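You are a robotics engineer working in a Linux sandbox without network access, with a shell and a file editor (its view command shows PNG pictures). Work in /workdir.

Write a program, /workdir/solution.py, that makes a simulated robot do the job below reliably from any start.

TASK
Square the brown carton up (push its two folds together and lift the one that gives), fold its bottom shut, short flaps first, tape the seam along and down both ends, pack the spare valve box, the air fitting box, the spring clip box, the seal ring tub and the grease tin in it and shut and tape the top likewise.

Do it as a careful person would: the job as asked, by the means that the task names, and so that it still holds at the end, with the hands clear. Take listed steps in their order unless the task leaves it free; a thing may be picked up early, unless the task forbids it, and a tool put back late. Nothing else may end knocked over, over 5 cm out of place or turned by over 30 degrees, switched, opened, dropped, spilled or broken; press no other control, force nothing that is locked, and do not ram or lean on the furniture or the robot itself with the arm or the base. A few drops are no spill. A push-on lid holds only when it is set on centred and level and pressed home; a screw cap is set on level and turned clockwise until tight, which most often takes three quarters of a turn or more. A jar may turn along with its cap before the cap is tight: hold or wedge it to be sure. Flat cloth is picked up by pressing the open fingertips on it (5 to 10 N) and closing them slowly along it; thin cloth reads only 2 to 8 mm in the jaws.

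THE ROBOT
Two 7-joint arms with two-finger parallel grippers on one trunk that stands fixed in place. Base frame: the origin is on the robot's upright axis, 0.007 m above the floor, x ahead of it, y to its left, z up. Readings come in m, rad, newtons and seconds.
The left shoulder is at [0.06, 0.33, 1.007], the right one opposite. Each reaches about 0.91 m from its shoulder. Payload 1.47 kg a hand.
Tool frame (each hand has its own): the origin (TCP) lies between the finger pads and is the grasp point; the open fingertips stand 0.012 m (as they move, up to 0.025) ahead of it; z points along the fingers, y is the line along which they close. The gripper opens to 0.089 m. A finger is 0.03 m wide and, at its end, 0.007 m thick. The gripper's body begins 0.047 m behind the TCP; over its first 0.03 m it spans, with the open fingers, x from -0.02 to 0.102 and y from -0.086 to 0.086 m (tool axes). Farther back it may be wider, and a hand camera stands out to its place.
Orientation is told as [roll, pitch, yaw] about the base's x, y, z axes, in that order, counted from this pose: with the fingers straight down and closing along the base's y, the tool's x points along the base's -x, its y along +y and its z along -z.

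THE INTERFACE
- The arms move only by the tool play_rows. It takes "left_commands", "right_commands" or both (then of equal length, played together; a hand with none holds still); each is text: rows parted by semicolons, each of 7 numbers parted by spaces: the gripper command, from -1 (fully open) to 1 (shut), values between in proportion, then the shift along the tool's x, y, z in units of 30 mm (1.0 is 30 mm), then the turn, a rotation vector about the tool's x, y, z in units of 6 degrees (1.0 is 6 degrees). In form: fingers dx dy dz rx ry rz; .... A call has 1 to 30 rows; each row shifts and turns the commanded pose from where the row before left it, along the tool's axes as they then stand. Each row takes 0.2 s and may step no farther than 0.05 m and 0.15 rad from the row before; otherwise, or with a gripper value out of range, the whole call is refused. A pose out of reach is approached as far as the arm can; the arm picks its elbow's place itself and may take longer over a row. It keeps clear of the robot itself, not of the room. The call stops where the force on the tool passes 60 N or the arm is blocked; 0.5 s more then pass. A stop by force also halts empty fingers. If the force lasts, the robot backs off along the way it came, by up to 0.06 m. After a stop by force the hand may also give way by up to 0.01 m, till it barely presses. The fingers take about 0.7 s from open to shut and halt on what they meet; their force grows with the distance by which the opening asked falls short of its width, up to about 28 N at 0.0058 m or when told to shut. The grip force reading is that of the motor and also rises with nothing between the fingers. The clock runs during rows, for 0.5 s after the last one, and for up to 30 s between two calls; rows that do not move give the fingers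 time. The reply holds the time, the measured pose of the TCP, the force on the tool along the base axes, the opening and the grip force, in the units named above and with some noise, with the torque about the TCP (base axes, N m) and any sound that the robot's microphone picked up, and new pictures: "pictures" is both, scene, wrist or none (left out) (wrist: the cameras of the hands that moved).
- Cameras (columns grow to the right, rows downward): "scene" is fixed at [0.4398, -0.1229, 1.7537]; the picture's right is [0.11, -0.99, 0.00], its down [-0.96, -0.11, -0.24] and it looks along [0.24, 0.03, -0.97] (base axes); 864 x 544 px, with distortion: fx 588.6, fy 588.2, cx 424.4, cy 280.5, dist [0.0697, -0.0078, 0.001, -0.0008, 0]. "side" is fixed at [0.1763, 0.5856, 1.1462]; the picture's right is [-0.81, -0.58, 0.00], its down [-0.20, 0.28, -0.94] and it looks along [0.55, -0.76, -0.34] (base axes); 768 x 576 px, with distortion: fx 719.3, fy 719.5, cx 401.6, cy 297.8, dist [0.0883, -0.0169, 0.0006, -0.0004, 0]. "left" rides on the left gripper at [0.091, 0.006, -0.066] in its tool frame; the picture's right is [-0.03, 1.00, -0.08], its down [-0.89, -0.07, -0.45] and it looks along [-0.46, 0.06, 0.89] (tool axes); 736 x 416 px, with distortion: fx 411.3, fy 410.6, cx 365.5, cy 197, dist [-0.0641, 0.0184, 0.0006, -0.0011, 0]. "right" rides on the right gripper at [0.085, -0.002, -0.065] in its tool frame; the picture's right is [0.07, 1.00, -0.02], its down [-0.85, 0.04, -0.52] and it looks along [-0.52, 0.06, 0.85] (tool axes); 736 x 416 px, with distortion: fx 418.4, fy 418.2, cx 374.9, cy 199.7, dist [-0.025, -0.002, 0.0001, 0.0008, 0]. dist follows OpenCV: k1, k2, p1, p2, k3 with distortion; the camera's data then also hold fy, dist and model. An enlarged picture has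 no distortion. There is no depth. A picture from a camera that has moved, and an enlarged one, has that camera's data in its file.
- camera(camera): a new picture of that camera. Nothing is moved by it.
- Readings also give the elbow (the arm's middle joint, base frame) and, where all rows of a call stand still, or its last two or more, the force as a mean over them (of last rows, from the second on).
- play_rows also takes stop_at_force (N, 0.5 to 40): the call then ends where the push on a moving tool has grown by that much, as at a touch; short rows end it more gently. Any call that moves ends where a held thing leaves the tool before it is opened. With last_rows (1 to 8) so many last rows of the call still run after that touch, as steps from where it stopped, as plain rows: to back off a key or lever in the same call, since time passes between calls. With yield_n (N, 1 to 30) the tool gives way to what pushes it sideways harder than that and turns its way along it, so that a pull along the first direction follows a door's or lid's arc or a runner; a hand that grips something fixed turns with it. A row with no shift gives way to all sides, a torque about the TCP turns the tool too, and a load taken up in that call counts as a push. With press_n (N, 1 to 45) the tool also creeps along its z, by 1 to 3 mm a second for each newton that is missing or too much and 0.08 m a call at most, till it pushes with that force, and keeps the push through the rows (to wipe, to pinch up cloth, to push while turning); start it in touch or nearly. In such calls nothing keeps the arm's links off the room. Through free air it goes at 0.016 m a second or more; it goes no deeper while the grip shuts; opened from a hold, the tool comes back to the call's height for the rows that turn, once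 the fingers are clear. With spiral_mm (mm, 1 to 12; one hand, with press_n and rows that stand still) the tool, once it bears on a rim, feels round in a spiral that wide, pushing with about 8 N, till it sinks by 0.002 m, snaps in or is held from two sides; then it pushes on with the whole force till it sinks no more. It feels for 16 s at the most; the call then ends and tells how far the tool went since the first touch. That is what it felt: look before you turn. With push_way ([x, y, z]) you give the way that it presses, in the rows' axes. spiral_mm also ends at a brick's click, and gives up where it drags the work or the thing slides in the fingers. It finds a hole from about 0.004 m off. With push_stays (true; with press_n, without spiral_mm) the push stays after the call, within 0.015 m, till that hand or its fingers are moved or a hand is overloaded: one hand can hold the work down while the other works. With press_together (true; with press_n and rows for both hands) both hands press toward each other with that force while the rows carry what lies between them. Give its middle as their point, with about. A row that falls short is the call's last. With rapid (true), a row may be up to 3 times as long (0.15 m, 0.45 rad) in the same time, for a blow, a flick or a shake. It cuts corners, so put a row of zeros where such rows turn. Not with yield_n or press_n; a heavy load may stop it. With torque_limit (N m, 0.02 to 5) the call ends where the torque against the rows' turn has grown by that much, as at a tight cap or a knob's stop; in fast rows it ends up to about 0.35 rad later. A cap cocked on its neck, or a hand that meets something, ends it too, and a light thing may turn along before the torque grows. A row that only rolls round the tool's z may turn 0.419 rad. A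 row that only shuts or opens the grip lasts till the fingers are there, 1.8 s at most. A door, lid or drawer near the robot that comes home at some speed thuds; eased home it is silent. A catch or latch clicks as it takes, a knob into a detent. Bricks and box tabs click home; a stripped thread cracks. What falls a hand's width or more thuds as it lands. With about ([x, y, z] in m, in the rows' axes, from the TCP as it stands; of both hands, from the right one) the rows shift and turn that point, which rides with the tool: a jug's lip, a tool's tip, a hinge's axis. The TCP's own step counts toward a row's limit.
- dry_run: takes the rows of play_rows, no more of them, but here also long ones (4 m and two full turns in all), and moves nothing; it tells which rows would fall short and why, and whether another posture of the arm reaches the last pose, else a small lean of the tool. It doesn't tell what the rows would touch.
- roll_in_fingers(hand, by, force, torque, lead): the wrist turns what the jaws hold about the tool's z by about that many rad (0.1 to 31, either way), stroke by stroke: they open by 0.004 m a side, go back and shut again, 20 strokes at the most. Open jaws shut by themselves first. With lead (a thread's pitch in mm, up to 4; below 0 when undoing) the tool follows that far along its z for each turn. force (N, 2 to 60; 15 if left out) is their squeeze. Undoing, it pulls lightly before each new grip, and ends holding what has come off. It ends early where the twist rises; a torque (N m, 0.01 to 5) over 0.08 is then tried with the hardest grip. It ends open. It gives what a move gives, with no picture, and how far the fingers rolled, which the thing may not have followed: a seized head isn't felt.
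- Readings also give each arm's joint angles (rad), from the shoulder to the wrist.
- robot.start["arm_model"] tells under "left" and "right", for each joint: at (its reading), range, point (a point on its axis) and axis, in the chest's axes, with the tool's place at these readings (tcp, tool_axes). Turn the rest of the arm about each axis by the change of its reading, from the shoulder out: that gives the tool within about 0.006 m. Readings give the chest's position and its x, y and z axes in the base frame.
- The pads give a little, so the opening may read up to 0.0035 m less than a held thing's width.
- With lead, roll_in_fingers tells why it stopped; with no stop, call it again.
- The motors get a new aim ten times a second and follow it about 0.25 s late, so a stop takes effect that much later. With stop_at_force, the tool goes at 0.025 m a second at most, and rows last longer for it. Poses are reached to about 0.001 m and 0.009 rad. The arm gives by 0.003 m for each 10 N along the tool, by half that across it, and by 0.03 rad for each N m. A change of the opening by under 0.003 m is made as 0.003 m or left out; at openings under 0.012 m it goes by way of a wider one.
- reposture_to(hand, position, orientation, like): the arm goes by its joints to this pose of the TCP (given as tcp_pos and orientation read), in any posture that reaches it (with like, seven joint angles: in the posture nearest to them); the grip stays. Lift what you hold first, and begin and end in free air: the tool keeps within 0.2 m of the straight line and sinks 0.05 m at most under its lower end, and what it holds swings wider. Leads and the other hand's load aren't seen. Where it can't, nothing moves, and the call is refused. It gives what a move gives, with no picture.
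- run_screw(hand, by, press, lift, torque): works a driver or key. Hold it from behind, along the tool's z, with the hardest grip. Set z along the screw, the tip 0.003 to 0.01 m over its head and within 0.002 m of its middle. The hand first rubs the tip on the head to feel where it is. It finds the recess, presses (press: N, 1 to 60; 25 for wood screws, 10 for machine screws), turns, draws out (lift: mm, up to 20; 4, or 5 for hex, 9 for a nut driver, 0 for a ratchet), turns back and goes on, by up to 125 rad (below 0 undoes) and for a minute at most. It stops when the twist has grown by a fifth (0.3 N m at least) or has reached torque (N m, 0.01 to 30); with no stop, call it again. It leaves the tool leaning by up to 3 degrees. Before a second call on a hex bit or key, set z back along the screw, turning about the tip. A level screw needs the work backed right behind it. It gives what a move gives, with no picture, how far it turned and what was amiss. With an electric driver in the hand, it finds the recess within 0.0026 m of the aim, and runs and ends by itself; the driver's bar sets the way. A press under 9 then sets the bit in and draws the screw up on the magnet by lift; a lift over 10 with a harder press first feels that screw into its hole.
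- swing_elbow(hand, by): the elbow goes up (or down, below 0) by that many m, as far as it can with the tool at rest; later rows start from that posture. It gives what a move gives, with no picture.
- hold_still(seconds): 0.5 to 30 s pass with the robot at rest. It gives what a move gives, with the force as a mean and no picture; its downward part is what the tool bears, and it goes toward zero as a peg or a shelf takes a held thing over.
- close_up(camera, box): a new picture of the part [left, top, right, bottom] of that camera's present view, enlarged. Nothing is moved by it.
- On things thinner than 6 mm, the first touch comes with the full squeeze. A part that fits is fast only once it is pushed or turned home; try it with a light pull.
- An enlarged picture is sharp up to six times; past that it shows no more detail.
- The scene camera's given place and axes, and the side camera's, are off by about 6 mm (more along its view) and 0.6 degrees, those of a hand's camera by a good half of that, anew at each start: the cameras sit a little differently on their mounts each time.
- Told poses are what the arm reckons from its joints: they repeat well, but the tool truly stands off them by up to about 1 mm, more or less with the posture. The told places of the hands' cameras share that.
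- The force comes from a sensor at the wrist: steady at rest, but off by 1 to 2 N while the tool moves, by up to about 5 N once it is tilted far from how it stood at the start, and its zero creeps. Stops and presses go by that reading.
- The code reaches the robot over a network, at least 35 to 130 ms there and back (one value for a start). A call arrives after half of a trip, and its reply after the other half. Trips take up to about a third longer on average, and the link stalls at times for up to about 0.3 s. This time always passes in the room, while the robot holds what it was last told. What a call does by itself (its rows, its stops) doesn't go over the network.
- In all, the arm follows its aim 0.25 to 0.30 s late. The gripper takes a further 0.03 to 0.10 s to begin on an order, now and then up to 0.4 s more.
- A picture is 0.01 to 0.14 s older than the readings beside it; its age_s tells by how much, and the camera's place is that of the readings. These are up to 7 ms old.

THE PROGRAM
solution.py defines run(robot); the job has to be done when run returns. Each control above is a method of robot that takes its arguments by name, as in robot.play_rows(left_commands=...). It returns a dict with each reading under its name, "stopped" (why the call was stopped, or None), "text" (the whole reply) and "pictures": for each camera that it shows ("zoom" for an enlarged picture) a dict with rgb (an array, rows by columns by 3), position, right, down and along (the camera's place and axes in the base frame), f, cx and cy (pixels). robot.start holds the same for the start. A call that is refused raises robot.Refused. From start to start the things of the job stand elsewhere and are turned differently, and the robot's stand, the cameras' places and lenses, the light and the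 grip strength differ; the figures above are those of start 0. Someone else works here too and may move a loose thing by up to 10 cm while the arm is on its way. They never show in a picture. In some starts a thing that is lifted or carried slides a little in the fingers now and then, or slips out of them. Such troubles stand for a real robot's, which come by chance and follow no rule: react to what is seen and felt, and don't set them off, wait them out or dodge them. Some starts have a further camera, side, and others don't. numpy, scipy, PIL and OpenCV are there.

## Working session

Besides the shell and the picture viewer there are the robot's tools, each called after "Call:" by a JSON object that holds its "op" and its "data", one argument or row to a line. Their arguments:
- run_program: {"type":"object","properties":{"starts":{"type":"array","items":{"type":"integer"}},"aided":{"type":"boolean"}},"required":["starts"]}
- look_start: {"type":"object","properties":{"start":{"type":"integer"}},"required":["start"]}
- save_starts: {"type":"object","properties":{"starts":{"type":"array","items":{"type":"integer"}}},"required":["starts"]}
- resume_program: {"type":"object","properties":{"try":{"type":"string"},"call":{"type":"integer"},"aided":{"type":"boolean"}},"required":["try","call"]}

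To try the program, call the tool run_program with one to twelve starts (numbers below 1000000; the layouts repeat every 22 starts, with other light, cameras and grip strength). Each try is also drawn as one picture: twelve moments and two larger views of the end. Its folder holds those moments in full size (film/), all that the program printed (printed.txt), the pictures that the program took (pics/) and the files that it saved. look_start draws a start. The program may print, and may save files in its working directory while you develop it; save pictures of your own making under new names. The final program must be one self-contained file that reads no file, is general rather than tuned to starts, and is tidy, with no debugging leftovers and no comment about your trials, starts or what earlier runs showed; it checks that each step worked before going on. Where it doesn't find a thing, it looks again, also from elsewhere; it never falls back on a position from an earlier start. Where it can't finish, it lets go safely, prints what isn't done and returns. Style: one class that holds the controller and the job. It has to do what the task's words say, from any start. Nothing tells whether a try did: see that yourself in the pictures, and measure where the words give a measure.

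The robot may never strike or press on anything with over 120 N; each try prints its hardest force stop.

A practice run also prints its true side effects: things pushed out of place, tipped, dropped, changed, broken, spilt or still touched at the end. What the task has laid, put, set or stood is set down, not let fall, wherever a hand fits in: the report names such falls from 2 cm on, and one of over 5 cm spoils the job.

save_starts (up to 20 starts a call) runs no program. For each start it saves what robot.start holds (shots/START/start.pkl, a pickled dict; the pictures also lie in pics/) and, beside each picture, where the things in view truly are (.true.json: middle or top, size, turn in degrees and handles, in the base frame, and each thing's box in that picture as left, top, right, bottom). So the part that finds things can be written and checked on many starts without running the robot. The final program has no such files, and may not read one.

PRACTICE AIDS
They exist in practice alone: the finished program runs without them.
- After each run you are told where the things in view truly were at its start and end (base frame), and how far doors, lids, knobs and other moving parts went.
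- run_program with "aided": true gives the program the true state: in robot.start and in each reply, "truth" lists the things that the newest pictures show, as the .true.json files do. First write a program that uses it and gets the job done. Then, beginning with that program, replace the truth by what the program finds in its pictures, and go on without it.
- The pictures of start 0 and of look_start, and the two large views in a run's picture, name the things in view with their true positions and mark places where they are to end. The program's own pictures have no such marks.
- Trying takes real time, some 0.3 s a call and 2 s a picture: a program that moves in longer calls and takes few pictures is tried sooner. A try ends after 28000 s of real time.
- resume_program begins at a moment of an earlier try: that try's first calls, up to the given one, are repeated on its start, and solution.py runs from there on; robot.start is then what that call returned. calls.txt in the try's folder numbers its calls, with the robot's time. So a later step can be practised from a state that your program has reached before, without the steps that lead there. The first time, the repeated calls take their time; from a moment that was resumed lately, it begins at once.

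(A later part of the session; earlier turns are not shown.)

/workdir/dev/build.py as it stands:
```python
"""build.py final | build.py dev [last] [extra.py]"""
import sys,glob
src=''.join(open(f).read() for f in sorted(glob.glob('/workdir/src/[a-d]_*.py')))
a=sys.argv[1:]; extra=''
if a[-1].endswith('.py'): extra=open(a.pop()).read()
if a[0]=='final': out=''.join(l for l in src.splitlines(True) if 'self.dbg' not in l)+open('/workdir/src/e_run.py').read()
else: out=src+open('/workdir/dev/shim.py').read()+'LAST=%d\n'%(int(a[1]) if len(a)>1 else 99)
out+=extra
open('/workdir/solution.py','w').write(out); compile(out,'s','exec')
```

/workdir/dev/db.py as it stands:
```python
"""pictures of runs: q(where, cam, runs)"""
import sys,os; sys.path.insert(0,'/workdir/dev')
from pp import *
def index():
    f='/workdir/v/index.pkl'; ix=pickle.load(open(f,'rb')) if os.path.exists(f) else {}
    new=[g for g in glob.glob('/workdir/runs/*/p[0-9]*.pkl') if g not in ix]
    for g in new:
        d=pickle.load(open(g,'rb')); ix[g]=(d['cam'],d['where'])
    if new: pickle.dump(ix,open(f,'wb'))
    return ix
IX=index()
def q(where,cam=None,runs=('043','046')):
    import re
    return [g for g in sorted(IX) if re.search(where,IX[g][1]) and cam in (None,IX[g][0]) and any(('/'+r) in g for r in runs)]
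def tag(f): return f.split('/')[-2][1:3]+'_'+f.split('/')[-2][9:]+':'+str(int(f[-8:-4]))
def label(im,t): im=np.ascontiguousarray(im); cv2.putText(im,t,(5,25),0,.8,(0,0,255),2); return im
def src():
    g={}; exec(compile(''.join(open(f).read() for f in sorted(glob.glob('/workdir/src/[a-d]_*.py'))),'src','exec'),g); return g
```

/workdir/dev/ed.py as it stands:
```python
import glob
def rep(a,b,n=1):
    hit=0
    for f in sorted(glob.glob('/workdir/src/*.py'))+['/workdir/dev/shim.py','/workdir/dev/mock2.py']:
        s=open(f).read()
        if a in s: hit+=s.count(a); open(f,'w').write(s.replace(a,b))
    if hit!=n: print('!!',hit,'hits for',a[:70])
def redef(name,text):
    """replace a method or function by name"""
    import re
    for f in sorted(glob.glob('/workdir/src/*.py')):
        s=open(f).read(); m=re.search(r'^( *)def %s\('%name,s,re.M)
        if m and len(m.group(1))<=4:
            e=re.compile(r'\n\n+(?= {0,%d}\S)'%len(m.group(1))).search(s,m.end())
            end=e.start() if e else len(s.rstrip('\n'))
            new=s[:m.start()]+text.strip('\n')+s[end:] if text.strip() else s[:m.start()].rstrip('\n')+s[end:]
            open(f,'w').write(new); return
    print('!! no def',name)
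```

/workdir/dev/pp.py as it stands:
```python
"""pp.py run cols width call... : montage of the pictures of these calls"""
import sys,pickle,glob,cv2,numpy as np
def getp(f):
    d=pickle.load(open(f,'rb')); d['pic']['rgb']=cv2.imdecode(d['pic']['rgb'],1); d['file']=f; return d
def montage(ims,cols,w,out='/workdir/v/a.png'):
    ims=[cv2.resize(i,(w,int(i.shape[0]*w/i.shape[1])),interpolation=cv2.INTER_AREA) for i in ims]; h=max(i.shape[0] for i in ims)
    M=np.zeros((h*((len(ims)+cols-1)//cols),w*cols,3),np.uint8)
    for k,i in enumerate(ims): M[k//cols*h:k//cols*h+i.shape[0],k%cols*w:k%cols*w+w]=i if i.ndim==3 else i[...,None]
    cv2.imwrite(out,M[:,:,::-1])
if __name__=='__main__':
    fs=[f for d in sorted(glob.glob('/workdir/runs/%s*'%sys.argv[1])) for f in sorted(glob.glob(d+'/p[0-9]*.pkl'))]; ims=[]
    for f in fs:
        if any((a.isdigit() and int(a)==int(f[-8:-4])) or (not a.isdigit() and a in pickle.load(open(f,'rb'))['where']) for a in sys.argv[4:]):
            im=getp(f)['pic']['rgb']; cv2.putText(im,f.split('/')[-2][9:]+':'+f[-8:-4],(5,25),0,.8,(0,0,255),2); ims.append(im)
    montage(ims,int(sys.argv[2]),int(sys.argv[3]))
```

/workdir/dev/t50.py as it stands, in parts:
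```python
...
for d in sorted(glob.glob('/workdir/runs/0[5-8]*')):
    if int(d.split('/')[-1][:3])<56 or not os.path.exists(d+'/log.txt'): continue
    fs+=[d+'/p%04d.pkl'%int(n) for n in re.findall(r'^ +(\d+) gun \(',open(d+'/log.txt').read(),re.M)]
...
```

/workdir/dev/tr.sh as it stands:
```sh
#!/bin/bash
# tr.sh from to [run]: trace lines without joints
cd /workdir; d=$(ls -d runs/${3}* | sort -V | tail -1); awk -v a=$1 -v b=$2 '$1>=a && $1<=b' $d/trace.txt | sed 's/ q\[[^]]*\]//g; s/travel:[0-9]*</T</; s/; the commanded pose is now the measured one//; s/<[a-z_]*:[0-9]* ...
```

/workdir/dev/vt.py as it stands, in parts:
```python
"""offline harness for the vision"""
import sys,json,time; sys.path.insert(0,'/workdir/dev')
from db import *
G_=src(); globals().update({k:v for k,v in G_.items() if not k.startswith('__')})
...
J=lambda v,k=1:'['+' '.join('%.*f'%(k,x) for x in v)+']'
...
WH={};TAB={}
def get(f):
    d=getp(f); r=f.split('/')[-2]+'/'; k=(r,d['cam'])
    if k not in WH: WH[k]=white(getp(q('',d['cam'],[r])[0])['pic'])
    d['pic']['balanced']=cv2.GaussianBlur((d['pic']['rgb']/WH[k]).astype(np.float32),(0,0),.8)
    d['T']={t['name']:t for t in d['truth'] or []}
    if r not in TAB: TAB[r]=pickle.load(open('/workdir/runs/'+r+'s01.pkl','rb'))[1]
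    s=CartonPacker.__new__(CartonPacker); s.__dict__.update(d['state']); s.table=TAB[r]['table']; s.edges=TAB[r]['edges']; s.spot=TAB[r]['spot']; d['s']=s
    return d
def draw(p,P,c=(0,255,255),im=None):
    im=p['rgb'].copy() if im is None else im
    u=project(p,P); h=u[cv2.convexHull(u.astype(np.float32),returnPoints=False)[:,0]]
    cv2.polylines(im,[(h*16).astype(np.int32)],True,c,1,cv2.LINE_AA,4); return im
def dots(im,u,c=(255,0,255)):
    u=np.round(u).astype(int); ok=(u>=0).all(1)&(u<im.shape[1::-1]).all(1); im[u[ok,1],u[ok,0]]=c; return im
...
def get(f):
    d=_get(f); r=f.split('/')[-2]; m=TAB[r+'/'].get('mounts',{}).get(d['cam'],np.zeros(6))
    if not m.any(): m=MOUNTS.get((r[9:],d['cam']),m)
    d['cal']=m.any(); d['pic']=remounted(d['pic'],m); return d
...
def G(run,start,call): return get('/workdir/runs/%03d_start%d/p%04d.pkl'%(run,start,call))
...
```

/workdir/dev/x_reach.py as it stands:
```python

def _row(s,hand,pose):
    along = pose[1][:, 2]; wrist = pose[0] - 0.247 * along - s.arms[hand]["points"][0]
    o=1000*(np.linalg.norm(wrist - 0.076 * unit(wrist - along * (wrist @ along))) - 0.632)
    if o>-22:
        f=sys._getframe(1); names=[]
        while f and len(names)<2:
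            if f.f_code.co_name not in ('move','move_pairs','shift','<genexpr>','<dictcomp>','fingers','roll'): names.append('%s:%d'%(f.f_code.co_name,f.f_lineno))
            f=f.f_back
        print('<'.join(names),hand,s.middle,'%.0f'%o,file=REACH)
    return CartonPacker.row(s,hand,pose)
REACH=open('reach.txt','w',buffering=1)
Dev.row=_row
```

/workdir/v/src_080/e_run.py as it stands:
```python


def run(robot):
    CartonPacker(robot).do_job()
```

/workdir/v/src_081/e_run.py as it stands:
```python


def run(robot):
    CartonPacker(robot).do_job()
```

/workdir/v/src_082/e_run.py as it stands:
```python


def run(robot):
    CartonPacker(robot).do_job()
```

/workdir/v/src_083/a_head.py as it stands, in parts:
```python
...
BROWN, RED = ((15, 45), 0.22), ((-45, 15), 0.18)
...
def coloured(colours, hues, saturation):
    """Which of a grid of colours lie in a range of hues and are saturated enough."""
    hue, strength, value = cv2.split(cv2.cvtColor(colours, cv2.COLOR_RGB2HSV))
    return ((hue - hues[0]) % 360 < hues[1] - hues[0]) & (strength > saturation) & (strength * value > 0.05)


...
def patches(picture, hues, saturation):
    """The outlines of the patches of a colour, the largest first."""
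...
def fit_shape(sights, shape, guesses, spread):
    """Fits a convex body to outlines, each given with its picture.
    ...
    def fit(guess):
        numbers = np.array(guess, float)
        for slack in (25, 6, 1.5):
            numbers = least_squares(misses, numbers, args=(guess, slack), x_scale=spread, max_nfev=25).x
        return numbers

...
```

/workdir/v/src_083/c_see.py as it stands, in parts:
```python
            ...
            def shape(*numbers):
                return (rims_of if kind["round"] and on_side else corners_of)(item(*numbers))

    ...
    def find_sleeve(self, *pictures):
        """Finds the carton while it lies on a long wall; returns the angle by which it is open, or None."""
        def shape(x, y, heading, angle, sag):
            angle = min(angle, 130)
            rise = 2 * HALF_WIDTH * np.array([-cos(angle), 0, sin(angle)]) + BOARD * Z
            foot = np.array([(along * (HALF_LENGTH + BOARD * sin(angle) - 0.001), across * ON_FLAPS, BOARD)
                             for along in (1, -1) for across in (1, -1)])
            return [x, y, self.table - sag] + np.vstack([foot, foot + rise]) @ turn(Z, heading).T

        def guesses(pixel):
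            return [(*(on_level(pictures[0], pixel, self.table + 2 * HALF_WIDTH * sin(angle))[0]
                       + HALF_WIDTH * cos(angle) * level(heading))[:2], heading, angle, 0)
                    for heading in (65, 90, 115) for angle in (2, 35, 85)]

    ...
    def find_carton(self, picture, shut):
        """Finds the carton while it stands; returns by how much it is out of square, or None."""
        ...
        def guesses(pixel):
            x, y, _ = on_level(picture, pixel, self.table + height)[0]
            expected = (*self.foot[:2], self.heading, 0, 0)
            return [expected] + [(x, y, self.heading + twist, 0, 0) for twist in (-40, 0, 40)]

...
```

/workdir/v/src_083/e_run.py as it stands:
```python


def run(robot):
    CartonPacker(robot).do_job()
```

```bash
cd /workdir && python3 dev/pp.py 083_start320 3 560 305 323 350 371 394 418 && cp v/a.png v/b.png; python3 dev/pp.py 083_start318 3 560 380 444 462 478 505 564;  dev/tr.sh 484 502 083_start318 | cut -c1-170
```

```text
484 875 T r p[710 -135 1014] F[-0.3 0.0 -0.3] o88.3/0 
485 876 fingers:537 r p[710 -135 1014] F[-0.4 0.0 -0.5] o88.3/0 
486 878 T l p[469 -26 1004] F[-2.4 0.6 0.9] o0.0/23 
487 879 fingers:537 l p[469 -26 1004] F[-2.3 0.8 1.0] o0.0/23 
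488 881 fold_short_flaps:1493<fold_shut:1470 l p[468 -25 934] F[-2.5 1.3 1.3] o0.0/23 r p[710 -135 934] F[-0.5 0.4 0.6] o88.3/0 
489 883 fold_short_flaps:1497<fold_shut:1470 l p[526 -59 915] F[-2.2 0.7 1.2] o0.0/23 r p[650 -103 931] F[-0.3 0.1 -0.2] o88.3/0 
490 886 fold_short_flaps:1499<fold_shut:1470 l p[537 -64 888] F[-11.0 6.7 12.1] o0.0/23 r p[622 -88 870] F[-0.3 -1.5 4.6] o88.8/2 
491 888 fold_short_flaps:1505<fold_shut:1470 l p[486 -36 1031] F[-2.4 1.7 0.8] o0.0/23 
492 892 T l p[487 -37 1050] F[-2.6 0.9 1.2] o0.0/23 
493 895 fold_long_flaps:1510<fold_shut:1471 l p[608 50 1005] F[-0.7 0.1 0.6] o0.0/23 
494 899 fold_long_flaps:1512<fold_shut:1471 l p[579 -7 948] F[-1.4 1.6 6.1] o0.0/23 
495 900 fold_long_flaps:1515<fold_shut:1471 l p[578 -8 948] F[-1.4 1.2 6.0] o0.0/22 r p[610 -110 984] F[-0.5 0.3 -0.5] o88.3/0 
496 902 fold_long_flaps:1517<fold_shut:1471 r p[615 -166 995] F[-0.4 0.4 -0.1] o0.0/23 
497 908 fold_long_flaps:1518<fold_shut:1471 r p[647 -105 937] F[-1.0 0.0 0.8] o0.0/22 
498 911 close_seam:1531<fold_shut:1473 r p[642 -116 897] F[-2.3 0.7 10.1] o0.0/22 
499 914 close_seam:1533<fold_shut:1473 l p[568 -27 894] F[1.0 0.4 4.9] o0.0/22 r p[642 -116 896] F[-1.2 1.2 8.5] o0.0/21 
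500 914 close_seam:1535<fold_shut:1473 l p[568 -28 891] F[-1.8 2.3 9.8] o0.0/22 r p[642 -115 894] F[0.2 1.4 6.5] o0.0/22 
501 916 close_seam:1536<fold_shut:1473 l p[568 -28 891] F[-2.4 2.9 10.3] o0.0/23 r p[593 -205 1020] F[-0.4 0.4 -0.2] o0.0/23 
502 917 hold_seam:1542 l p[568 -27 890] F[-7.8 6.9 20.4] o0.0/23 
```

View /workdir/v/b.png

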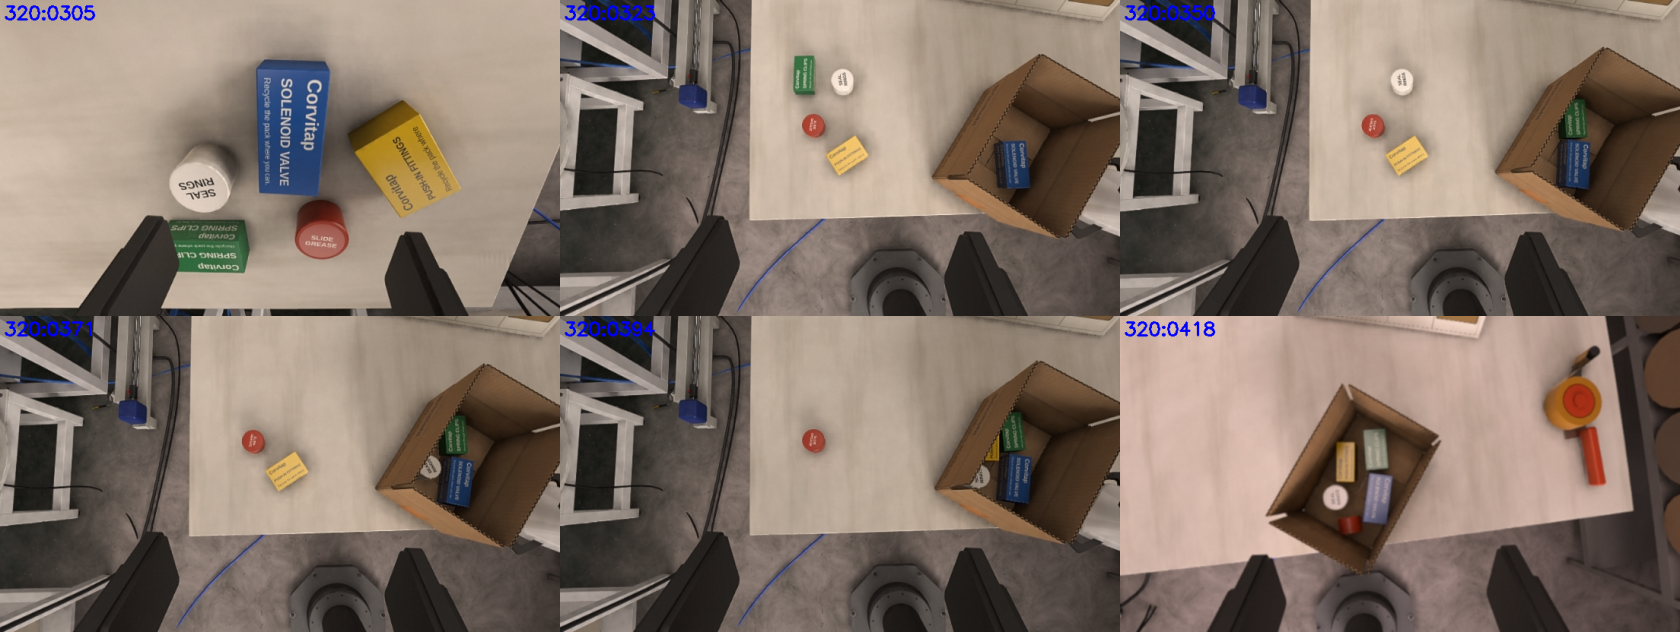

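View /workdir/v/a.png

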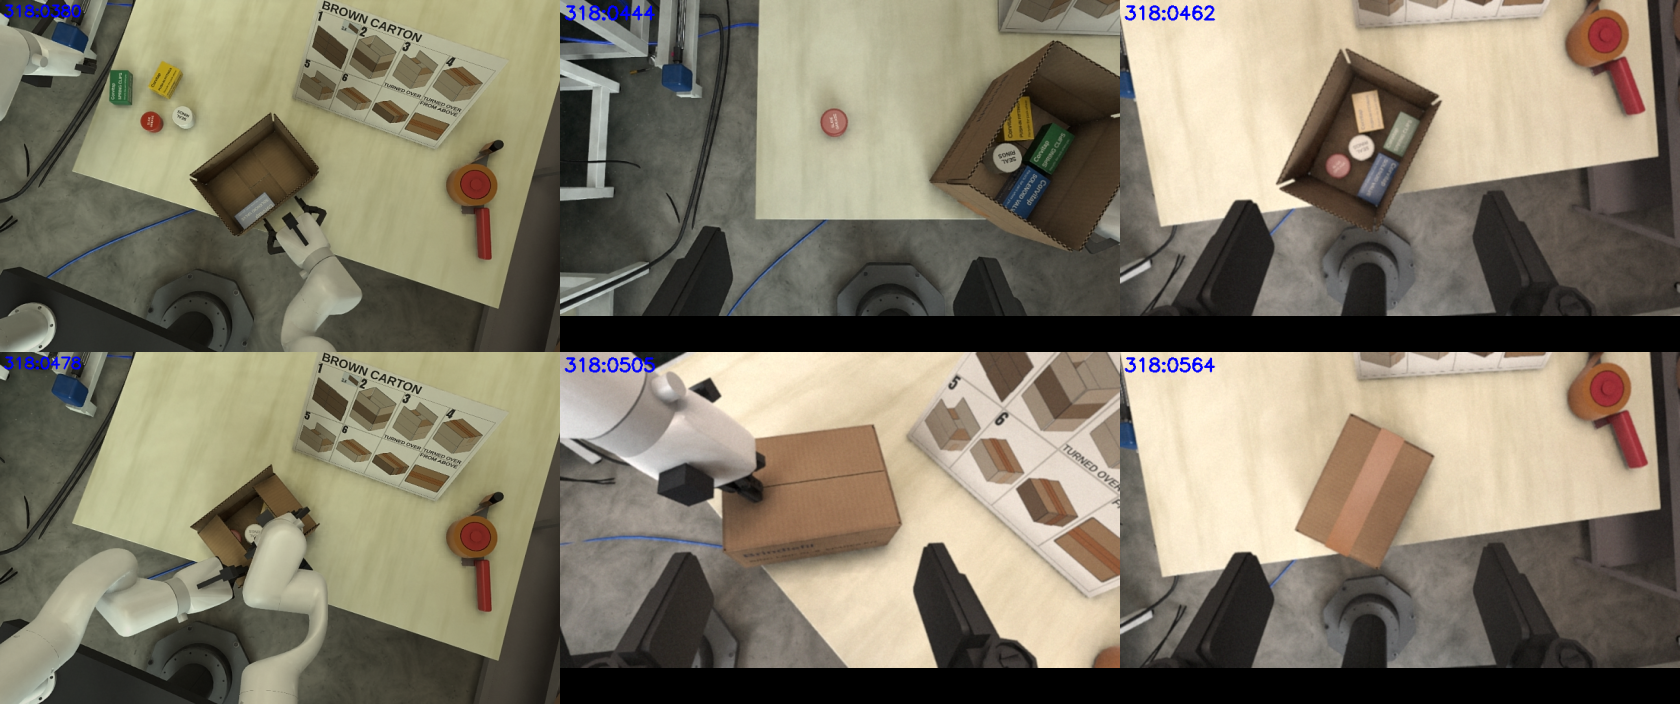

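```bash
cd /workdir; sed -n '/def fit_carton/,/def find_gun_parts/p' src/c_see.py; sed -n '/def look_for_items/,/def look_for_gun/p' src/c_see.py; sed -n '/^def balanced/,$p' src/a_head.py
```

```text
    def fit_carton(self, pictures, shape, guesses, spread):
        """Fits a shape of the carton to what is brown in the pictures; it is sought about the largest patch too."""
        sights = [(picture, patches(picture, *BROWN)) for picture in pictures]
        if not sights[0][1]:
            return None
        numbers, share = fit_shape([(picture, np.vstack(outlines)[::2]) for picture, outlines in sights if outlines],
                                   shape, guesses(sights[0][1][0].mean(axis=0)), spread)
        self.dbg = share, shape(*numbers)
        if share < 0.5:
            return None
        self.foot, self.heading = np.array([*numbers[:2], self.table]), numbers[2]
        return numbers[3]

    def find_sleeve(self, *pictures):
        """Finds the carton while it lies on a long wall; returns the angle by which it is open, or None."""
        def shape(x, y, heading, angle, sag):
            angle = min(angle, 130)
            rise = 2 * HALF_WIDTH * np.array([-cos(angle), 0, sin(angle)]) + BOARD * Z
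            foot = np.array([(along * (HALF_LENGTH + BOARD * sin(angle) - 0.001), across * ON_FLAPS, BOARD)
                             for along in (1, -1) for across in (1, -1)])
            return [x, y, self.table - sag] + np.vstack([foot, foot + rise]) @ turn(Z, heading).T

        def guesses(pixel):
            return [(*(on_level(pictures[0], pixel, self.table + 2 * HALF_WIDTH * sin(angle))[0]
                       + HALF_WIDTH * cos(angle) * level(heading))[:2], heading, angle, 0)
                    for heading in (65, 90, 115) for angle in (2, 35, 85)]

        return self.fit_carton(pictures, shape, guesses, (0.05, 0.05, 30, 30, 0.004))

    def find_carton(self, picture, shut):
        """Finds the carton while it stands; returns by how much it is out of square, or None."""
        height = self.middle + (HALF_HEIGHT + BOARD / 2 if shut else ON_FLAPS - 0.002)

        def shape(x, y, heading, shear, splay):
            foot = np.array([along * (HALF_LENGTH + BOARD) * X + across * (HALF_WIDTH + BOARD) * level(90 + shear)
                             for along in (1, -1) for across in (1, -1)])
            return [x, y, self.table] + np.vstack([foot, foot * (1 + splay) + height * Z]) @ turn(Z, heading).T

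        def guesses(pixel):
            x, y, _ = on_level(picture, pixel, self.table + height)[0]
            expected = (*self.foot[:2], self.heading, 0, 0)
            return [expected] + [(x, y, self.heading + twist, 0, 0) for twist in (-40, 0, 40)]

        return self.fit_carton([picture], shape, guesses, (0.05, 0.05, 30, 0.5 if shut else 10, 0.02))

    def find_gun_parts(self, picture, height):
    def look_for_items(self):
        """Finds the items that are not yet packed."""
        missing, pictures = [name for name in ITEMS if name not in self.packed], []
        views = ((0.78, 0.1, 0, 18), (0.58, 0.12, 0, 0), (0.7, 0.02, -50, 10), (0.68, 0.25, 50, 0))
        poses = [viewing(np.array([x, y, self.table]), heading, slant, 0.5) for x, y, heading, slant in views]
        for picture in self.pictures_from("left", resting("left"), *poses):
            pictures.append(picture)
            found = {name: item for name in missing if (item := self.find_item(picture, name))}
            self.items.update(found)
            missing = [name for name in missing if name not in found]
            if not missing:
                return
        if missing == [TUB]:
            fits = [fit for picture in pictures[:-1] for fit in self.fit_white_patch(picture, TUB)]
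            if fits:
                self.items[TUB] = best_of(fits)
                return
        raise RuntimeError("not found: " + ", ".join(missing))

    def look_closely(self, hand, name, pose):
        """Measures an item from just short of a pose, and stays there; returns False if it has been moved."""
        near, before = shifted(pose, 0.03 * Z - 0.075 * pose[1][:, 2]), self.items[name]["foot"]
        self.travel(hand, near)
        item = self.find_item(self.picture(hand), name)
        if item and np.linalg.norm(item["foot"] - before) < 0.015:
            self.items[name] = item
            return True
        self.rest(hand)
        self.look_for_items()
        if np.linalg.norm(self.items[name]["foot"] - before) > 0.005:
            return False
        self.travel(hand, near)
        return True

    def overlook_carton(self):
        """Pictures of the work spot from above, the first from straight above."""
        yield from self.pictures_from("right", (self.spot + [-0.05, -0.04, 0.52], tool(0, 33)),
                                      viewing(self.spot + 0.1 * Z, 50, 20, 0.5), resting("right"))
        raise RuntimeError("the carton was not found as it should be")

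    def look_at_sleeve(self):
        """Finds the lying carton and returns how far it is open, which shows best from the left."""
        self.rest("left")
        for picture in self.overlook_carton():
            angle = self.find_sleeve(picture, self.picture("left"))
            if angle is not None:
                return angle

    def look_at_carton(self, shut):
        self.rest("left")
        for picture in self.overlook_carton():
            if self.find_carton(picture, shut) is not None:
                return picture

    def look_at_seam(self):
        """Finds the shut carton past the left hand, which holds it."""
        top = self.at(-0.02, 0, self.middle + HALF_HEIGHT)
        pictures = self.pictures_from("right", viewing(top, 55, 28, 0.4), viewing(top, 35, 32, 0.44))
        if all(self.find_carton(picture, shut=True) is None for picture in pictures):
            raise RuntimeError("the carton was not found shut")

    def look_for_gun(self):
def balanced(picture, white):
    """A picture with a copy added in which a colour counts as white; what is overexposed takes on no tint."""
    colours = picture["rgb"] / white
    colours = np.where(picture["rgb"] > 250, colours.max(axis=2, keepdims=True), colours)
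    return dict(picture, balanced=cv2.GaussianBlur(colours.astype(np.float32), (0, 0), 0.8))


def sample(picture, pixels):
    """The colours at a grid of pixels, with the table's colour as white."""
    return cv2.remap(picture["balanced"], pixels.astype(np.float32), None, cv2.INTER_LINEAR,
                     borderMode=cv2.BORDER_REPLICATE)


def in_view(picture, pixels, margin=3):
    return np.all((pixels > margin) & (pixels < np.array(picture["rgb"].shape[1::-1]) - 1 - margin), axis=-1)


def coloured(colours, hues, saturation):
    """Which of a grid of colours lie in a range of hues and are saturated enough."""
    hue, strength, value = cv2.split(cv2.cvtColor(colours, cv2.COLOR_RGB2HSV))
    return ((hue - hues[0]) % 360 < hues[1] - hues[0]) & (strength > saturation) & (strength * value > 0.05)


def brown_share(picture, points):
    """The share of points at which a picture shows brown."""
    return coloured(sample(picture, project(picture, points[None])), *BROWN).mean()


def patches(picture, hues, saturation):
    """The outlines of the patches of a colour, the largest first."""
    mask = cv2.morphologyEx(coloured(picture["balanced"], hues, saturation).astype(np.uint8), cv2.MORPH_CLOSE, None)
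    cv2.drawContours(mask, cv2.findContours(mask, cv2.RETR_EXTERNAL, cv2.CHAIN_APPROX_NONE)[0], -1, 1, cv2.FILLED)
    mask = cv2.morphologyEx(mask, cv2.MORPH_OPEN, cv2.getStructuringElement(cv2.MORPH_ELLIPSE, (9, 9)))
    outlines = cv2.findContours(mask, cv2.RETR_EXTERNAL, cv2.CHAIN_APPROX_NONE)[0]
    return [sharpened(picture, outline[:, 0].astype(float), np.ptp)
            for outline in sorted(outlines, key=cv2.contourArea, reverse=True) if in_view(picture, outline).sum() > 45]


def sharpened(picture, outline, measure):
    """An outline, moved to where a measure of colour drops most steeply, and without the picture's border."""
    normals = (np.roll(outline, 3, axis=0) - np.roll(outline, -3, axis=0))[:, ::-1] * [1, -1]
    normals /= np.linalg.norm(normals, axis=1, keepdims=True) + 1e-9
    lines = outline[:, None] + np.arange(-3, 2.1, 0.2)[:, None] * normals[:, None]
    inner, outer = (measure(sample(picture, lines + by * normals[:, None]), axis=2) for by in (-1, 1))
    return lines[np.arange(len(outline)), np.argmax(inner - outer, axis=1)][in_view(picture, outline)]


def corners_of(thing):
    """Points that span an upright box or cylinder."""
    foot = outline_of(thing) if thing["round"] else outline_of(thing)[6::12]
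    return np.vstack([foot, foot + thing["size"][2] * Z])


def rims_of(thing):
    """Points that span the cylinder that lies across a box and fills it."""
    rims = np.vstack([RING[:, [0, 2, 1]] + side * Y + Z for side in (1, -1)])
    return thing["foot"] + (rims * thing["size"] / 2) @ turn(Z, thing["heading"]).T


def spread_of(picture, outline, height):
    """The middle, the length and width, and the heading of the rectangle round an outline at a height."""
    middle, sides, heading = cv2.minAreaRect(on_level(picture, outline, height)[:, :2].astype(np.float32))
    return middle, sorted(sides, reverse=True), heading + 90 * (sides[0] < sides[1])


def best_of(fits):
    return max(fits, key=lambda fit: fit["share"], default=None)


def silhouette(picture, corners):
    """The polygon as which a picture, once rid of its distortion, shows a convex body."""
    pixels = project({**picture, "dist": np.zeros(5)}, corners)
    return pixels[cv2.convexHull(pixels.astype(np.float32), returnPoints=False)[:, 0]]


def fit_shape(sights, shape, guesses, spread):
    """Fits a convex body to outlines, each given with its picture.

    shape turns numbers into the body's corners; they are sought about each of the guesses, give or take spread.
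    Returns the best numbers, and the share of the body's silhouette that the first outline bears out.
    """
    sights = [(picture, project({**picture, "dist": np.zeros(5)}, picture["position"] + rays(picture, outline)))
              for picture, outline in sights if len(outline)]

    def misses(numbers, guess, slack):
        terms = [0.5 * (numbers - guess) / spread]
        for picture, outline in sights:
            polygon = silhouette(picture, shape(*numbers))
            normals = (np.roll(polygon, -1, axis=0) - polygon)[:, ::-1] * [1, -1]
            normals /= np.linalg.norm(normals, axis=1, keepdims=True)
            gaps = np.max(outline @ normals.T - np.sum(polygon * normals, axis=1), axis=1)
            terms.append(gaps / np.hypot(slack, gaps))
        return np.concatenate(terms)

    def fit(guess):
        numbers = np.array(guess, float)
        for slack in (25, 6, 1.5):
            numbers = least_squares(misses, numbers, args=(guess, slack), x_scale=spread, max_nfev=25).x
        return numbers

    def share(numbers, picture, outline):
        polygon = silhouette(picture, shape(*numbers))
        rim = np.vstack([np.linspace(a, b, int(np.linalg.norm(b - a)) + 1)
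                         for a, b in zip(polygon, np.roll(polygon, 1, axis=0))])
        gaps = KDTree(outline).query(rim)[0]
        return np.mean(np.exp(-(gaps / (2.5 + len(rim) / 500)) ** 2))

    if not sights:
        return guesses[0], 0
    best = max(map(fit, guesses), key=lambda numbers: sum(share(numbers, *sight) for sight in sights))
    return best, share(best, *sights[0])
```

```bash
cd /workdir && grep -H " carton " runs/0[6-8]*/log.txt | tr -d '[]' | awk '{s=$4; if (s<0) s=-s; if (s>2.5 || $NF<0.7) print}' | sed 's/runs\///; s/\/log.txt//' | tail -40; grep -h " carton " runs/0[6-8]*/log.txt | wc -l
```

```text
078_start269:  148 carton -3.4 moved 3.8 -3.2 0.0 share 0.82
079_start139:  174 carton -6.2 moved 10.2 -4.8 0.2 share 0.80
079_start140:  189 carton -6.5 moved 10.8 -6.0 -1.0 share 0.87
079_start145:! 183 the carton was not found as it should be overlook_carton:893<look_at_sleeve:898<square_up:1235
079_start145:! 196 the carton was not found as it should be overlook_carton:893<look_at_sleeve:898<square_up:1235
079_start145:! 209 the carton was not found as it should be overlook_carton:893<look_at_sleeve:898<square_up:1235
079_start145:! 222 the carton was not found as it should be overlook_carton:893<look_at_sleeve:898<square_up:1235
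079_start145:Stopped: the carton was not found as it should be. Not done: square the carton up; fold the bottom shut; tape the bottom; stand it upright; pack the items; fold the top shut; tape the top; put the tape gun back
079_start146:  191 carton -5.7 moved 7.3 -4.7 0.1 share 0.85
079_start225:  148 carton -5.6 moved 4.5 -5.9 0.1 share 0.84
079_start225:! 662 the carton has to be turned to bring its far end within reach lay_strip:1734<lay:2005<lay:2010
080_start139:  175 carton -7.2 moved 8.7 -5.9 0.2 share 0.88
080_start145:  186 carton -5.3 moved 6.0 -3.2 0.8 share 0.87
080_start146:  202 carton -5.4 moved 7.0 -4.8 0.2 share 0.85
080_start146:  243 carton None moved 0.0 0.0 0.0 share 0.48
080_start146:  245 carton 1.0 moved -0.6 0.5 0.2 share 0.65
081_start139:  173 carton -6.8 moved 8.0 -4.7 0.1 share 0.88
081_start140:  172 carton -6.7 moved 8.8 -4.2 -0.4 share 0.88
081_start247:  179 carton -10.0 moved 8.7 -11.0 -0.4 share 0.85
082_start300:  200 carton -5.6 moved 7.6 -4.2 0.2 share 0.86
082_start302:  188 carton -4.5 moved 6.8 -3.7 -0.1 share 0.87
082_start303:  156 carton -6.0 moved 8.7 -5.1 -0.2 share 0.86
082_start307:  164 carton -5.9 moved 6.6 -6.1 0.1 share 0.88
082_start308:  172 carton -4.9 moved 4.1 -3.6 0.5 share 0.88
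082_start309:  175 carton -6.3 moved 8.2 -4.9 0.0 share 0.85
082_start310:  224 carton -5.7 moved 5.7 -3.0 -0.0 share 0.85
083_start302:  188 carton -5.0 moved 6.0 -3.9 -0.4 share 0.88
083_start311:  181 carton -3.0 moved 3.8 -1.3 0.8 share 0.85
083_start312:  160 carton -7.2 moved 8.4 -5.7 0.3 share 0.80
083_start313:  155 carton -6.5 moved 5.9 -6.8 0.2 share 0.84
083_start315:  173 carton -6.0 moved 9.2 -4.7 0.1 share 0.85
083_start316:  172 carton -6.4 moved 8.9 -5.4 -0.2 share 0.85
083_start318:  186 carton -9.4 moved -10.2 -1.4 0.0 share 0.65
083_start318:  196 carton 11.7 moved -8.1 -8.1 -0.6 share 0.57
083_start318:  218 carton -0.2 moved 9.5 6.1 1.5 share 0.68
083_start318:  308 carton -9.4 moved -7.2 -1.3 -0.2 share 0.64
083_start318:  318 carton 11.0 moved -8.3 -8.8 -0.1 share 0.65
083_start318:  462 carton 10.2 moved -6.2 -6.8 2.5 share 0.68
083_start319:  211 carton -5.1 moved 6.3 -3.9 -0.2 share 0.86
083_start320:  173 carton -5.8 moved 6.5 -5.5 -0.4 share 0.89
1671
```

```bash
cd /workdir && cat > /tmp/t318.py <<'E'
import sys; sys.path.insert(0,'/workdir/dev')
from vt import *
ims=[]
for c in (186,196,218,462):
    d=G(83,318,c); s=d['s']; p=d['pic']
    im=np.clip(p['balanced']*230,0,255).astype(np.uint8)
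    m=coloured(p['balanced'],*BROWN)
    r=s.find_carton(p,c==218); print(c,r,s.dbg[0])
    im=draw(p,s.dbg[1],im=im.copy())
    for o in patches(p,*BROWN): dots(im,o)
    ims.append(np.hstack([im,np.dstack([m*255]*3).astype(np.uint8)]))
    if c==462:
        hsv=cv2.cvtColor(p['balanced'],cv2.COLOR_RGB2HSV)
        for u in ((255,170),(240,200),(275,120),(330,250),(390,170),(350,110)): print(u,p['rgb'][u[1],u[0]],hsv[u[1],u[0]])
        print(WH)
cv2.imwrite('/workdir/v/a.png',np.vstack(ims)[:,:,::-1])
E
python3 /tmp/t318.py
```

```text
186 -9.411332826546687 0.6509864803985159
196 11.6994170973463 0.5739836146923937
218 -0.2112736757095037 0.6779755561427883
462 10.186717506651865 0.6774644391261321
(255, 170) [108  85  69] [21.03  0.19  0.5 ]
(240, 200) [81 64 50] [20.7   0.22  0.38]
(275, 120) [114  93  72] [25.52  0.21  0.53]
(330, 250) [121 121 124] [224.64   0.23   0.77]
(390, 170) [67 57 43] [38.82  0.17  0.33]
(350, 110) [65 49 35] [26.    0.33  0.31]
{('/workdir/runs/083_start318/', 'right'): array([212., 195., 168.])}
```

View /workdir/v/a.png

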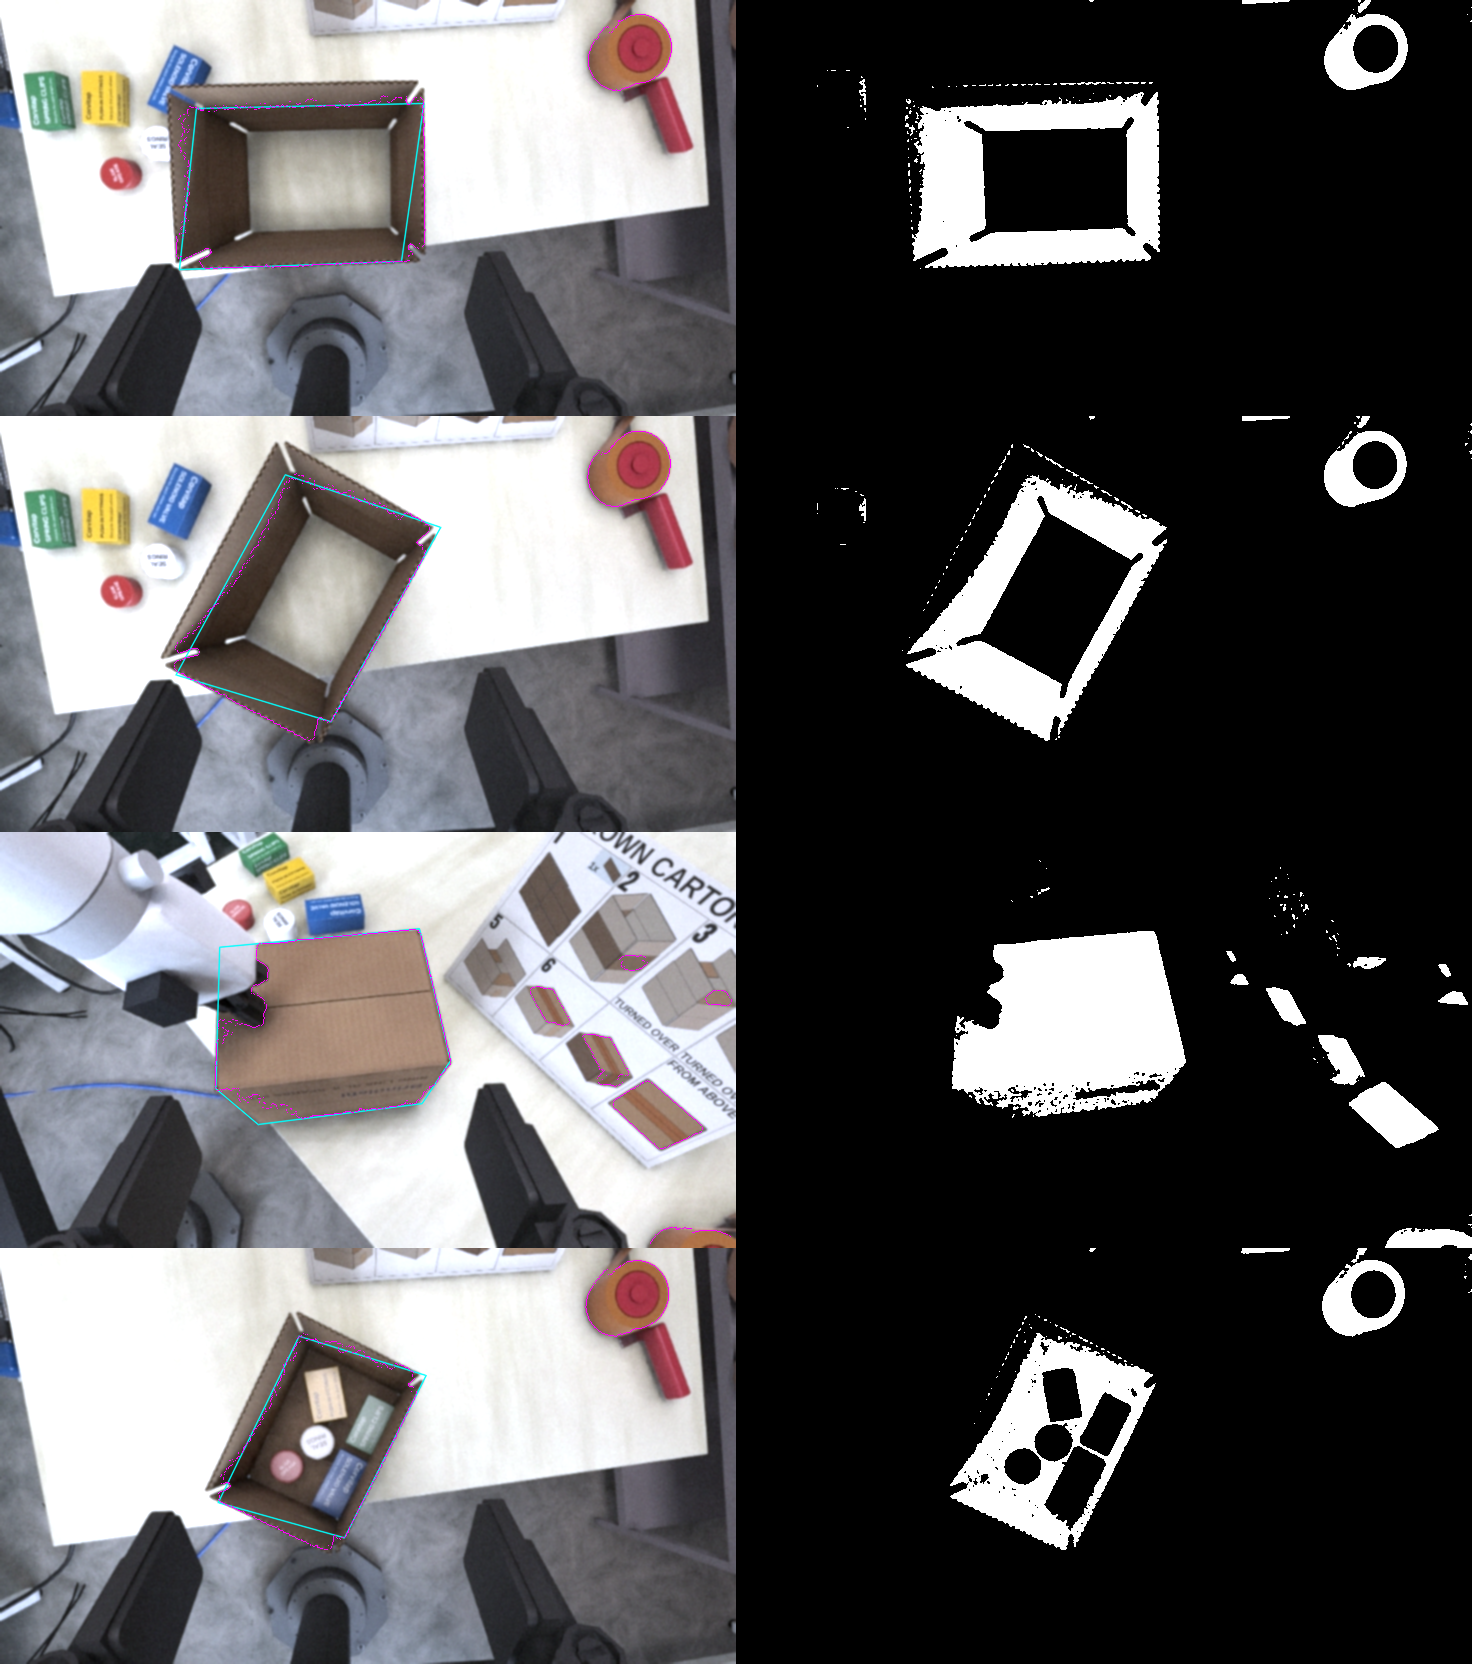

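```bash
cd /workdir; grep -n "BROWN" src/*.py; sed -n '/def find_item/,/def white_spots/p' src/c_see.py; cat dev/db.py | head -40
```

```text
src/a_head.py:52:BROWN, RED = ((15, 45), 0.22), ((-45, 15), 0.18)
src/a_head.py:275:    return coloured(sample(picture, project(picture, points[None])), *BROWN).mean()
src/c_see.py:126:        sights = [(picture, patches(picture, *BROWN)) for picture in pictures]
    def find_item(self, picture, name):
        """An item as a picture shows it on the table, or None. Glare pales it, so several saturations are tried."""
        kind, found = ITEMS[name], []
        if not kind["colour"]:
            return self.find_by_lid(picture, *kind["size"][1:])
        hues, saturation = kind["colour"]
        for outline in (outline for part in (1, 2, 0.6) for outline in patches(picture, hues, part * saturation)):
            found += self.fit_item(picture, outline, kind)
            if any(item["share"] > 0.88 for item in found):
                break
        return best_of(found)

    def fit_item(self, picture, outline, kind):
        """The ways in which an item can rest on the table so as to show an outline.

        A round item that may be on its side counts as an upright one that is wide enough to contain it.
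        """
        length, width, height = kind["size"]
        (x, y), sides, heading = spread_of(picture, outline, self.table + height / 2)
        if not (0.7 * length < sides[0] < 2.2 * length and self.inside_table(np.array([x, y, 0])) > -0.01
                and x < FAR_END and y > GUN_SIDE):
            return
        for on_side in (False, True):
            def item(x, y, heading, scale):
                across, up = width * scale, height * (1 if kind["round"] else scale)
                size = (length * scale, up, across) if on_side else (length * scale, across, up)
                return block((x, y, self.table), heading, size, kind["round"])

            def shape(*numbers):
                return (rims_of if kind["round"] and on_side else corners_of)(item(*numbers))

            twists = [0] if kind["round"] and not on_side else (0, 45, 90, 135)
            guesses = [(x, y, heading + twist, 1) for twist in twists]
            numbers, share = fit_shape([(picture, outline)], shape, guesses, (0.03, 0.03, 60, 0.04))
            found = dict(item(*numbers), share=share - 0.2 * on_side * (not kind["round"]))
            if kind["round"] and (on_side or not kind["colour"]):
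                found["size"] = np.array([1.3 * width, 1.3 * width, height])
            if share > 0.7 and abs(numbers[3] - 1) < 0.18:
                yield found

    def white_spots(self, picture, height):
"""pictures of runs: q(where, cam, runs)"""
import sys,os; sys.path.insert(0,'/workdir/dev')
from pp import *
def index():
    f='/workdir/v/index.pkl'; ix=pickle.load(open(f,'rb')) if os.path.exists(f) else {}
    new=[g for g in glob.glob('/workdir/runs/*/p[0-9]*.pkl') if g not in ix]
    for g in new:
        d=pickle.load(open(g,'rb')); ix[g]=(d['cam'],d['where'])
    if new: pickle.dump(ix,open(f,'wb'))
    return ix
IX=index()
def q(where,cam=None,runs=('043','046')):
    import re
    return [g for g in sorted(IX) if re.search(where,IX[g][1]) and cam in (None,IX[g][0]) and any(('/'+r) in g for r in runs)]
def tag(f): return f.split('/')[-2][1:3]+'_'+f.split('/')[-2][9:]+':'+str(int(f[-8:-4]))
def label(im,t): im=np.ascontiguousarray(im); cv2.putText(im,t,(5,25),0,.8,(0,0,255),2); return im
def src():
    g={}; exec(compile(''.join(open(f).read() for f in sorted(glob.glob('/workdir/src/[a-d]_*.py'))),'src','exec'),g); return g
```

```bash
cd /workdir && cat > /tmp/tb.py <<'E'
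import sys,copy; sys.path.insert(0,'/workdir/dev')
from vt import *
from multiprocessing import Pool
F=[f for f in q('look_at_carton|look_at_seam',None,('066','073','077','078','082','083'))]
def one(f):
    d=get(f); p=d['pic']; s=d['s']; out=[]
    shut='seam' in IX[f][1] or s.middle in getattr(s,'folded',[])
    for sat in (.22,.15,.11):
        G_['BROWN']=((15,45),sat); t=copy.copy(s); r=t.find_carton(p,shut); out.append((t.dbg[0],*(t.foot[:2]*1000),t.heading,r or 0))
    return tag(f),shut,np.array(out)
R=Pool(2).map(one,F,8); pickle.dump(R,open('/tmp/tb.pkl','wb'))
print(len(R))
A=np.array([r[2] for r in R])
print('share pct',np.percentile(A[:,:,0],[0,1,5,50],axis=0).T)
for k in (1,2):
    D=A[:,k]-A[:,0]; print('median diff',np.median(D,0),'p95',np.percentile(abs(D),95,axis=0))
    for r,d in zip(R,D):
        if abs(d[1:3]).max()>2.5 or abs(d[3])>1.2: print('  ',k,r[0],r[1],J(r[2][:,0],2),J(d[1:]))
E
time timeout 570 python3 /tmp/tb.py
```

```text
757
share pct [[0.57 0.65 0.8  0.86]
 [0.47 0.78 0.81 0.88]
 [0.48 0.77 0.81 0.89]]
median diff [ 0. -0. -0.  0.  0.] p95 [0.03 0.14 0.11 0.07 0.15]
   1 66_186:256 False [0.94 0.47 0.50] [2.6 8.1 0.0 0.2]
   1 66_192:189 False [0.71 0.89 0.90] [11.0 1.0 0.1 -0.1]
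   1 66_192:269 False [0.93 0.48 0.48] [0.3 7.7 -0.0 0.9]
   1 77_265:284 False [0.60 0.90 0.90] [-7.7 5.0 0.0 13.8]
   1 78_265:283 False [0.61 0.91 0.91] [-8.0 5.3 0.0 12.9]
   1 78_265:394 False [0.58 0.90 0.91] [-5.4 3.6 0.0 15.7]
   1 83_318:186 False [0.65 0.85 0.86] [11.0 1.3 0.0 8.9]
   1 83_318:196 False [0.57 0.87 0.87] [5.5 9.3 0.4 -12.0]
   1 83_318:308 False [0.64 0.85 0.87] [9.7 1.4 -0.0 9.7]
   1 83_318:318 False [0.65 0.85 0.86] [6.0 10.7 0.5 -11.5]
   1 83_318:462 False [0.68 0.83 0.85] [4.9 9.5 0.5 -10.6]
median diff [ 0.   -0.01 -0.01  0.   -0.  ] p95 [0.05 0.13 0.12 0.08 0.17]
   2 66_186:256 False [0.94 0.47 0.50] [3.3 -2.0 0.0 -29.9]
   2 66_192:189 False [0.71 0.89 0.90] [11.0 1.0 0.2 -0.1]
   2 66_192:269 False [0.93 0.48 0.48] [0.3 7.7 -0.0 0.9]
   2 77_265:284 False [0.60 0.90 0.90] [-7.7 5.0 0.0 13.8]
   2 78_265:283 False [0.61 0.91 0.91] [-8.1 5.3 0.0 12.9]
   2 78_265:394 False [0.58 0.90 0.91] [-5.5 3.6 0.0 15.7]
   2 83_318:186 False [0.65 0.85 0.86] [11.0 1.3 0.0 8.9]
   2 83_318:196 False [0.57 0.87 0.87] [5.4 9.3 0.4 -12.0]
   2 83_318:308 False [0.64 0.85 0.87] [9.7 1.4 -0.0 9.7]
   2 83_318:318 False [0.65 0.85 0.86] [6.0 10.8 0.5 -11.4]
   2 83_318:462 False [0.68 0.83 0.85] [4.9 9.4 0.5 -10.5]
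real	2m36.704s
user	5m7.809s
sys	0m2.177s
```

```bash
cd /workdir && python3 - <<'E'
import sys; sys.path.insert(0,'dev')
from ed import *
redef('fit_carton','''
    def fit_carton(self, pictures, shape, guesses, spread):
        """Fits a shape of the carton to what is brown in the pictures; it is sought about the largest patch too."""
        fits = []
        for colour in (BROWN, PALE_BROWN):
            sights = [(picture, patches(picture, *colour)) for picture in pictures]
            if sights[0][1]:
                seen = [(picture, np.vstack(outlines)[::2]) for picture, outlines in sights if outlines]
                fits.append(fit_shape(seen, shape, guesses(sights[0][1][0].mean(axis=0)), spread))
        numbers, share = max(fits, key=lambda fit: fit[1], default=(None, 0))
        self.dbg = share, fits and shape(*numbers)
        if share < 0.5:
            return None
        self.foot, self.heading = np.array([*numbers[:2], self.table]), numbers[2]
        return numbers[3]
''')
rep('BROWN, RED = ((15, 45), 0.22), ((-45, 15), 0.18)','BROWN, PALE_BROWN, RED = ((15, 45), 0.22), ((15, 45), 0.13), ((-45, 15), 0.18)')
E
cat > /tmp/ts.py <<'E'
import sys,copy,os; sys.path.insert(0,'/workdir/dev')
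from vt import *
from multiprocessing import Pool
F=[f for f in q('look_at_sleeve','right',('073','077','078','082','083'))]
def one(f):
    d=get(f); p=d['pic']; s=d['s']; out=[]
    n=int(f[-8:-4]); g=next(g for k in (1,2,3) if os.path.exists(g:=f[:-8]+'%04d.pkl'%(n+k))); p2=get(g)['pic']
    for sat in (.22,.13):
        G_['PALE_BROWN']=((15,45),sat); t=copy.copy(s); r=t.find_sleeve(p,p2); out.append((t.dbg[0],*(t.foot[:2]*1000),t.heading,r or 0))
    return tag(f),np.array(out)
R=Pool(2).map(one,F,8); print(len(R))
for n,a in R:
    d=a[1]-a[0]
    if abs(d[1:3]).max()>2 or abs(d[3])>1 or abs(d[4])>2: print(n,J(a[0],2),J(a[1],2))
E
time timeout 570 python3 /tmp/ts.py
```

```text
229
real	4m24.649s
user	8m36.438s
sys	0m1.222s
```

```bash
cd /workdir && python3 dev/build.py dev 99 dev/x_reach.py && cp -r src v/src_084
```

```text
(no output)
```

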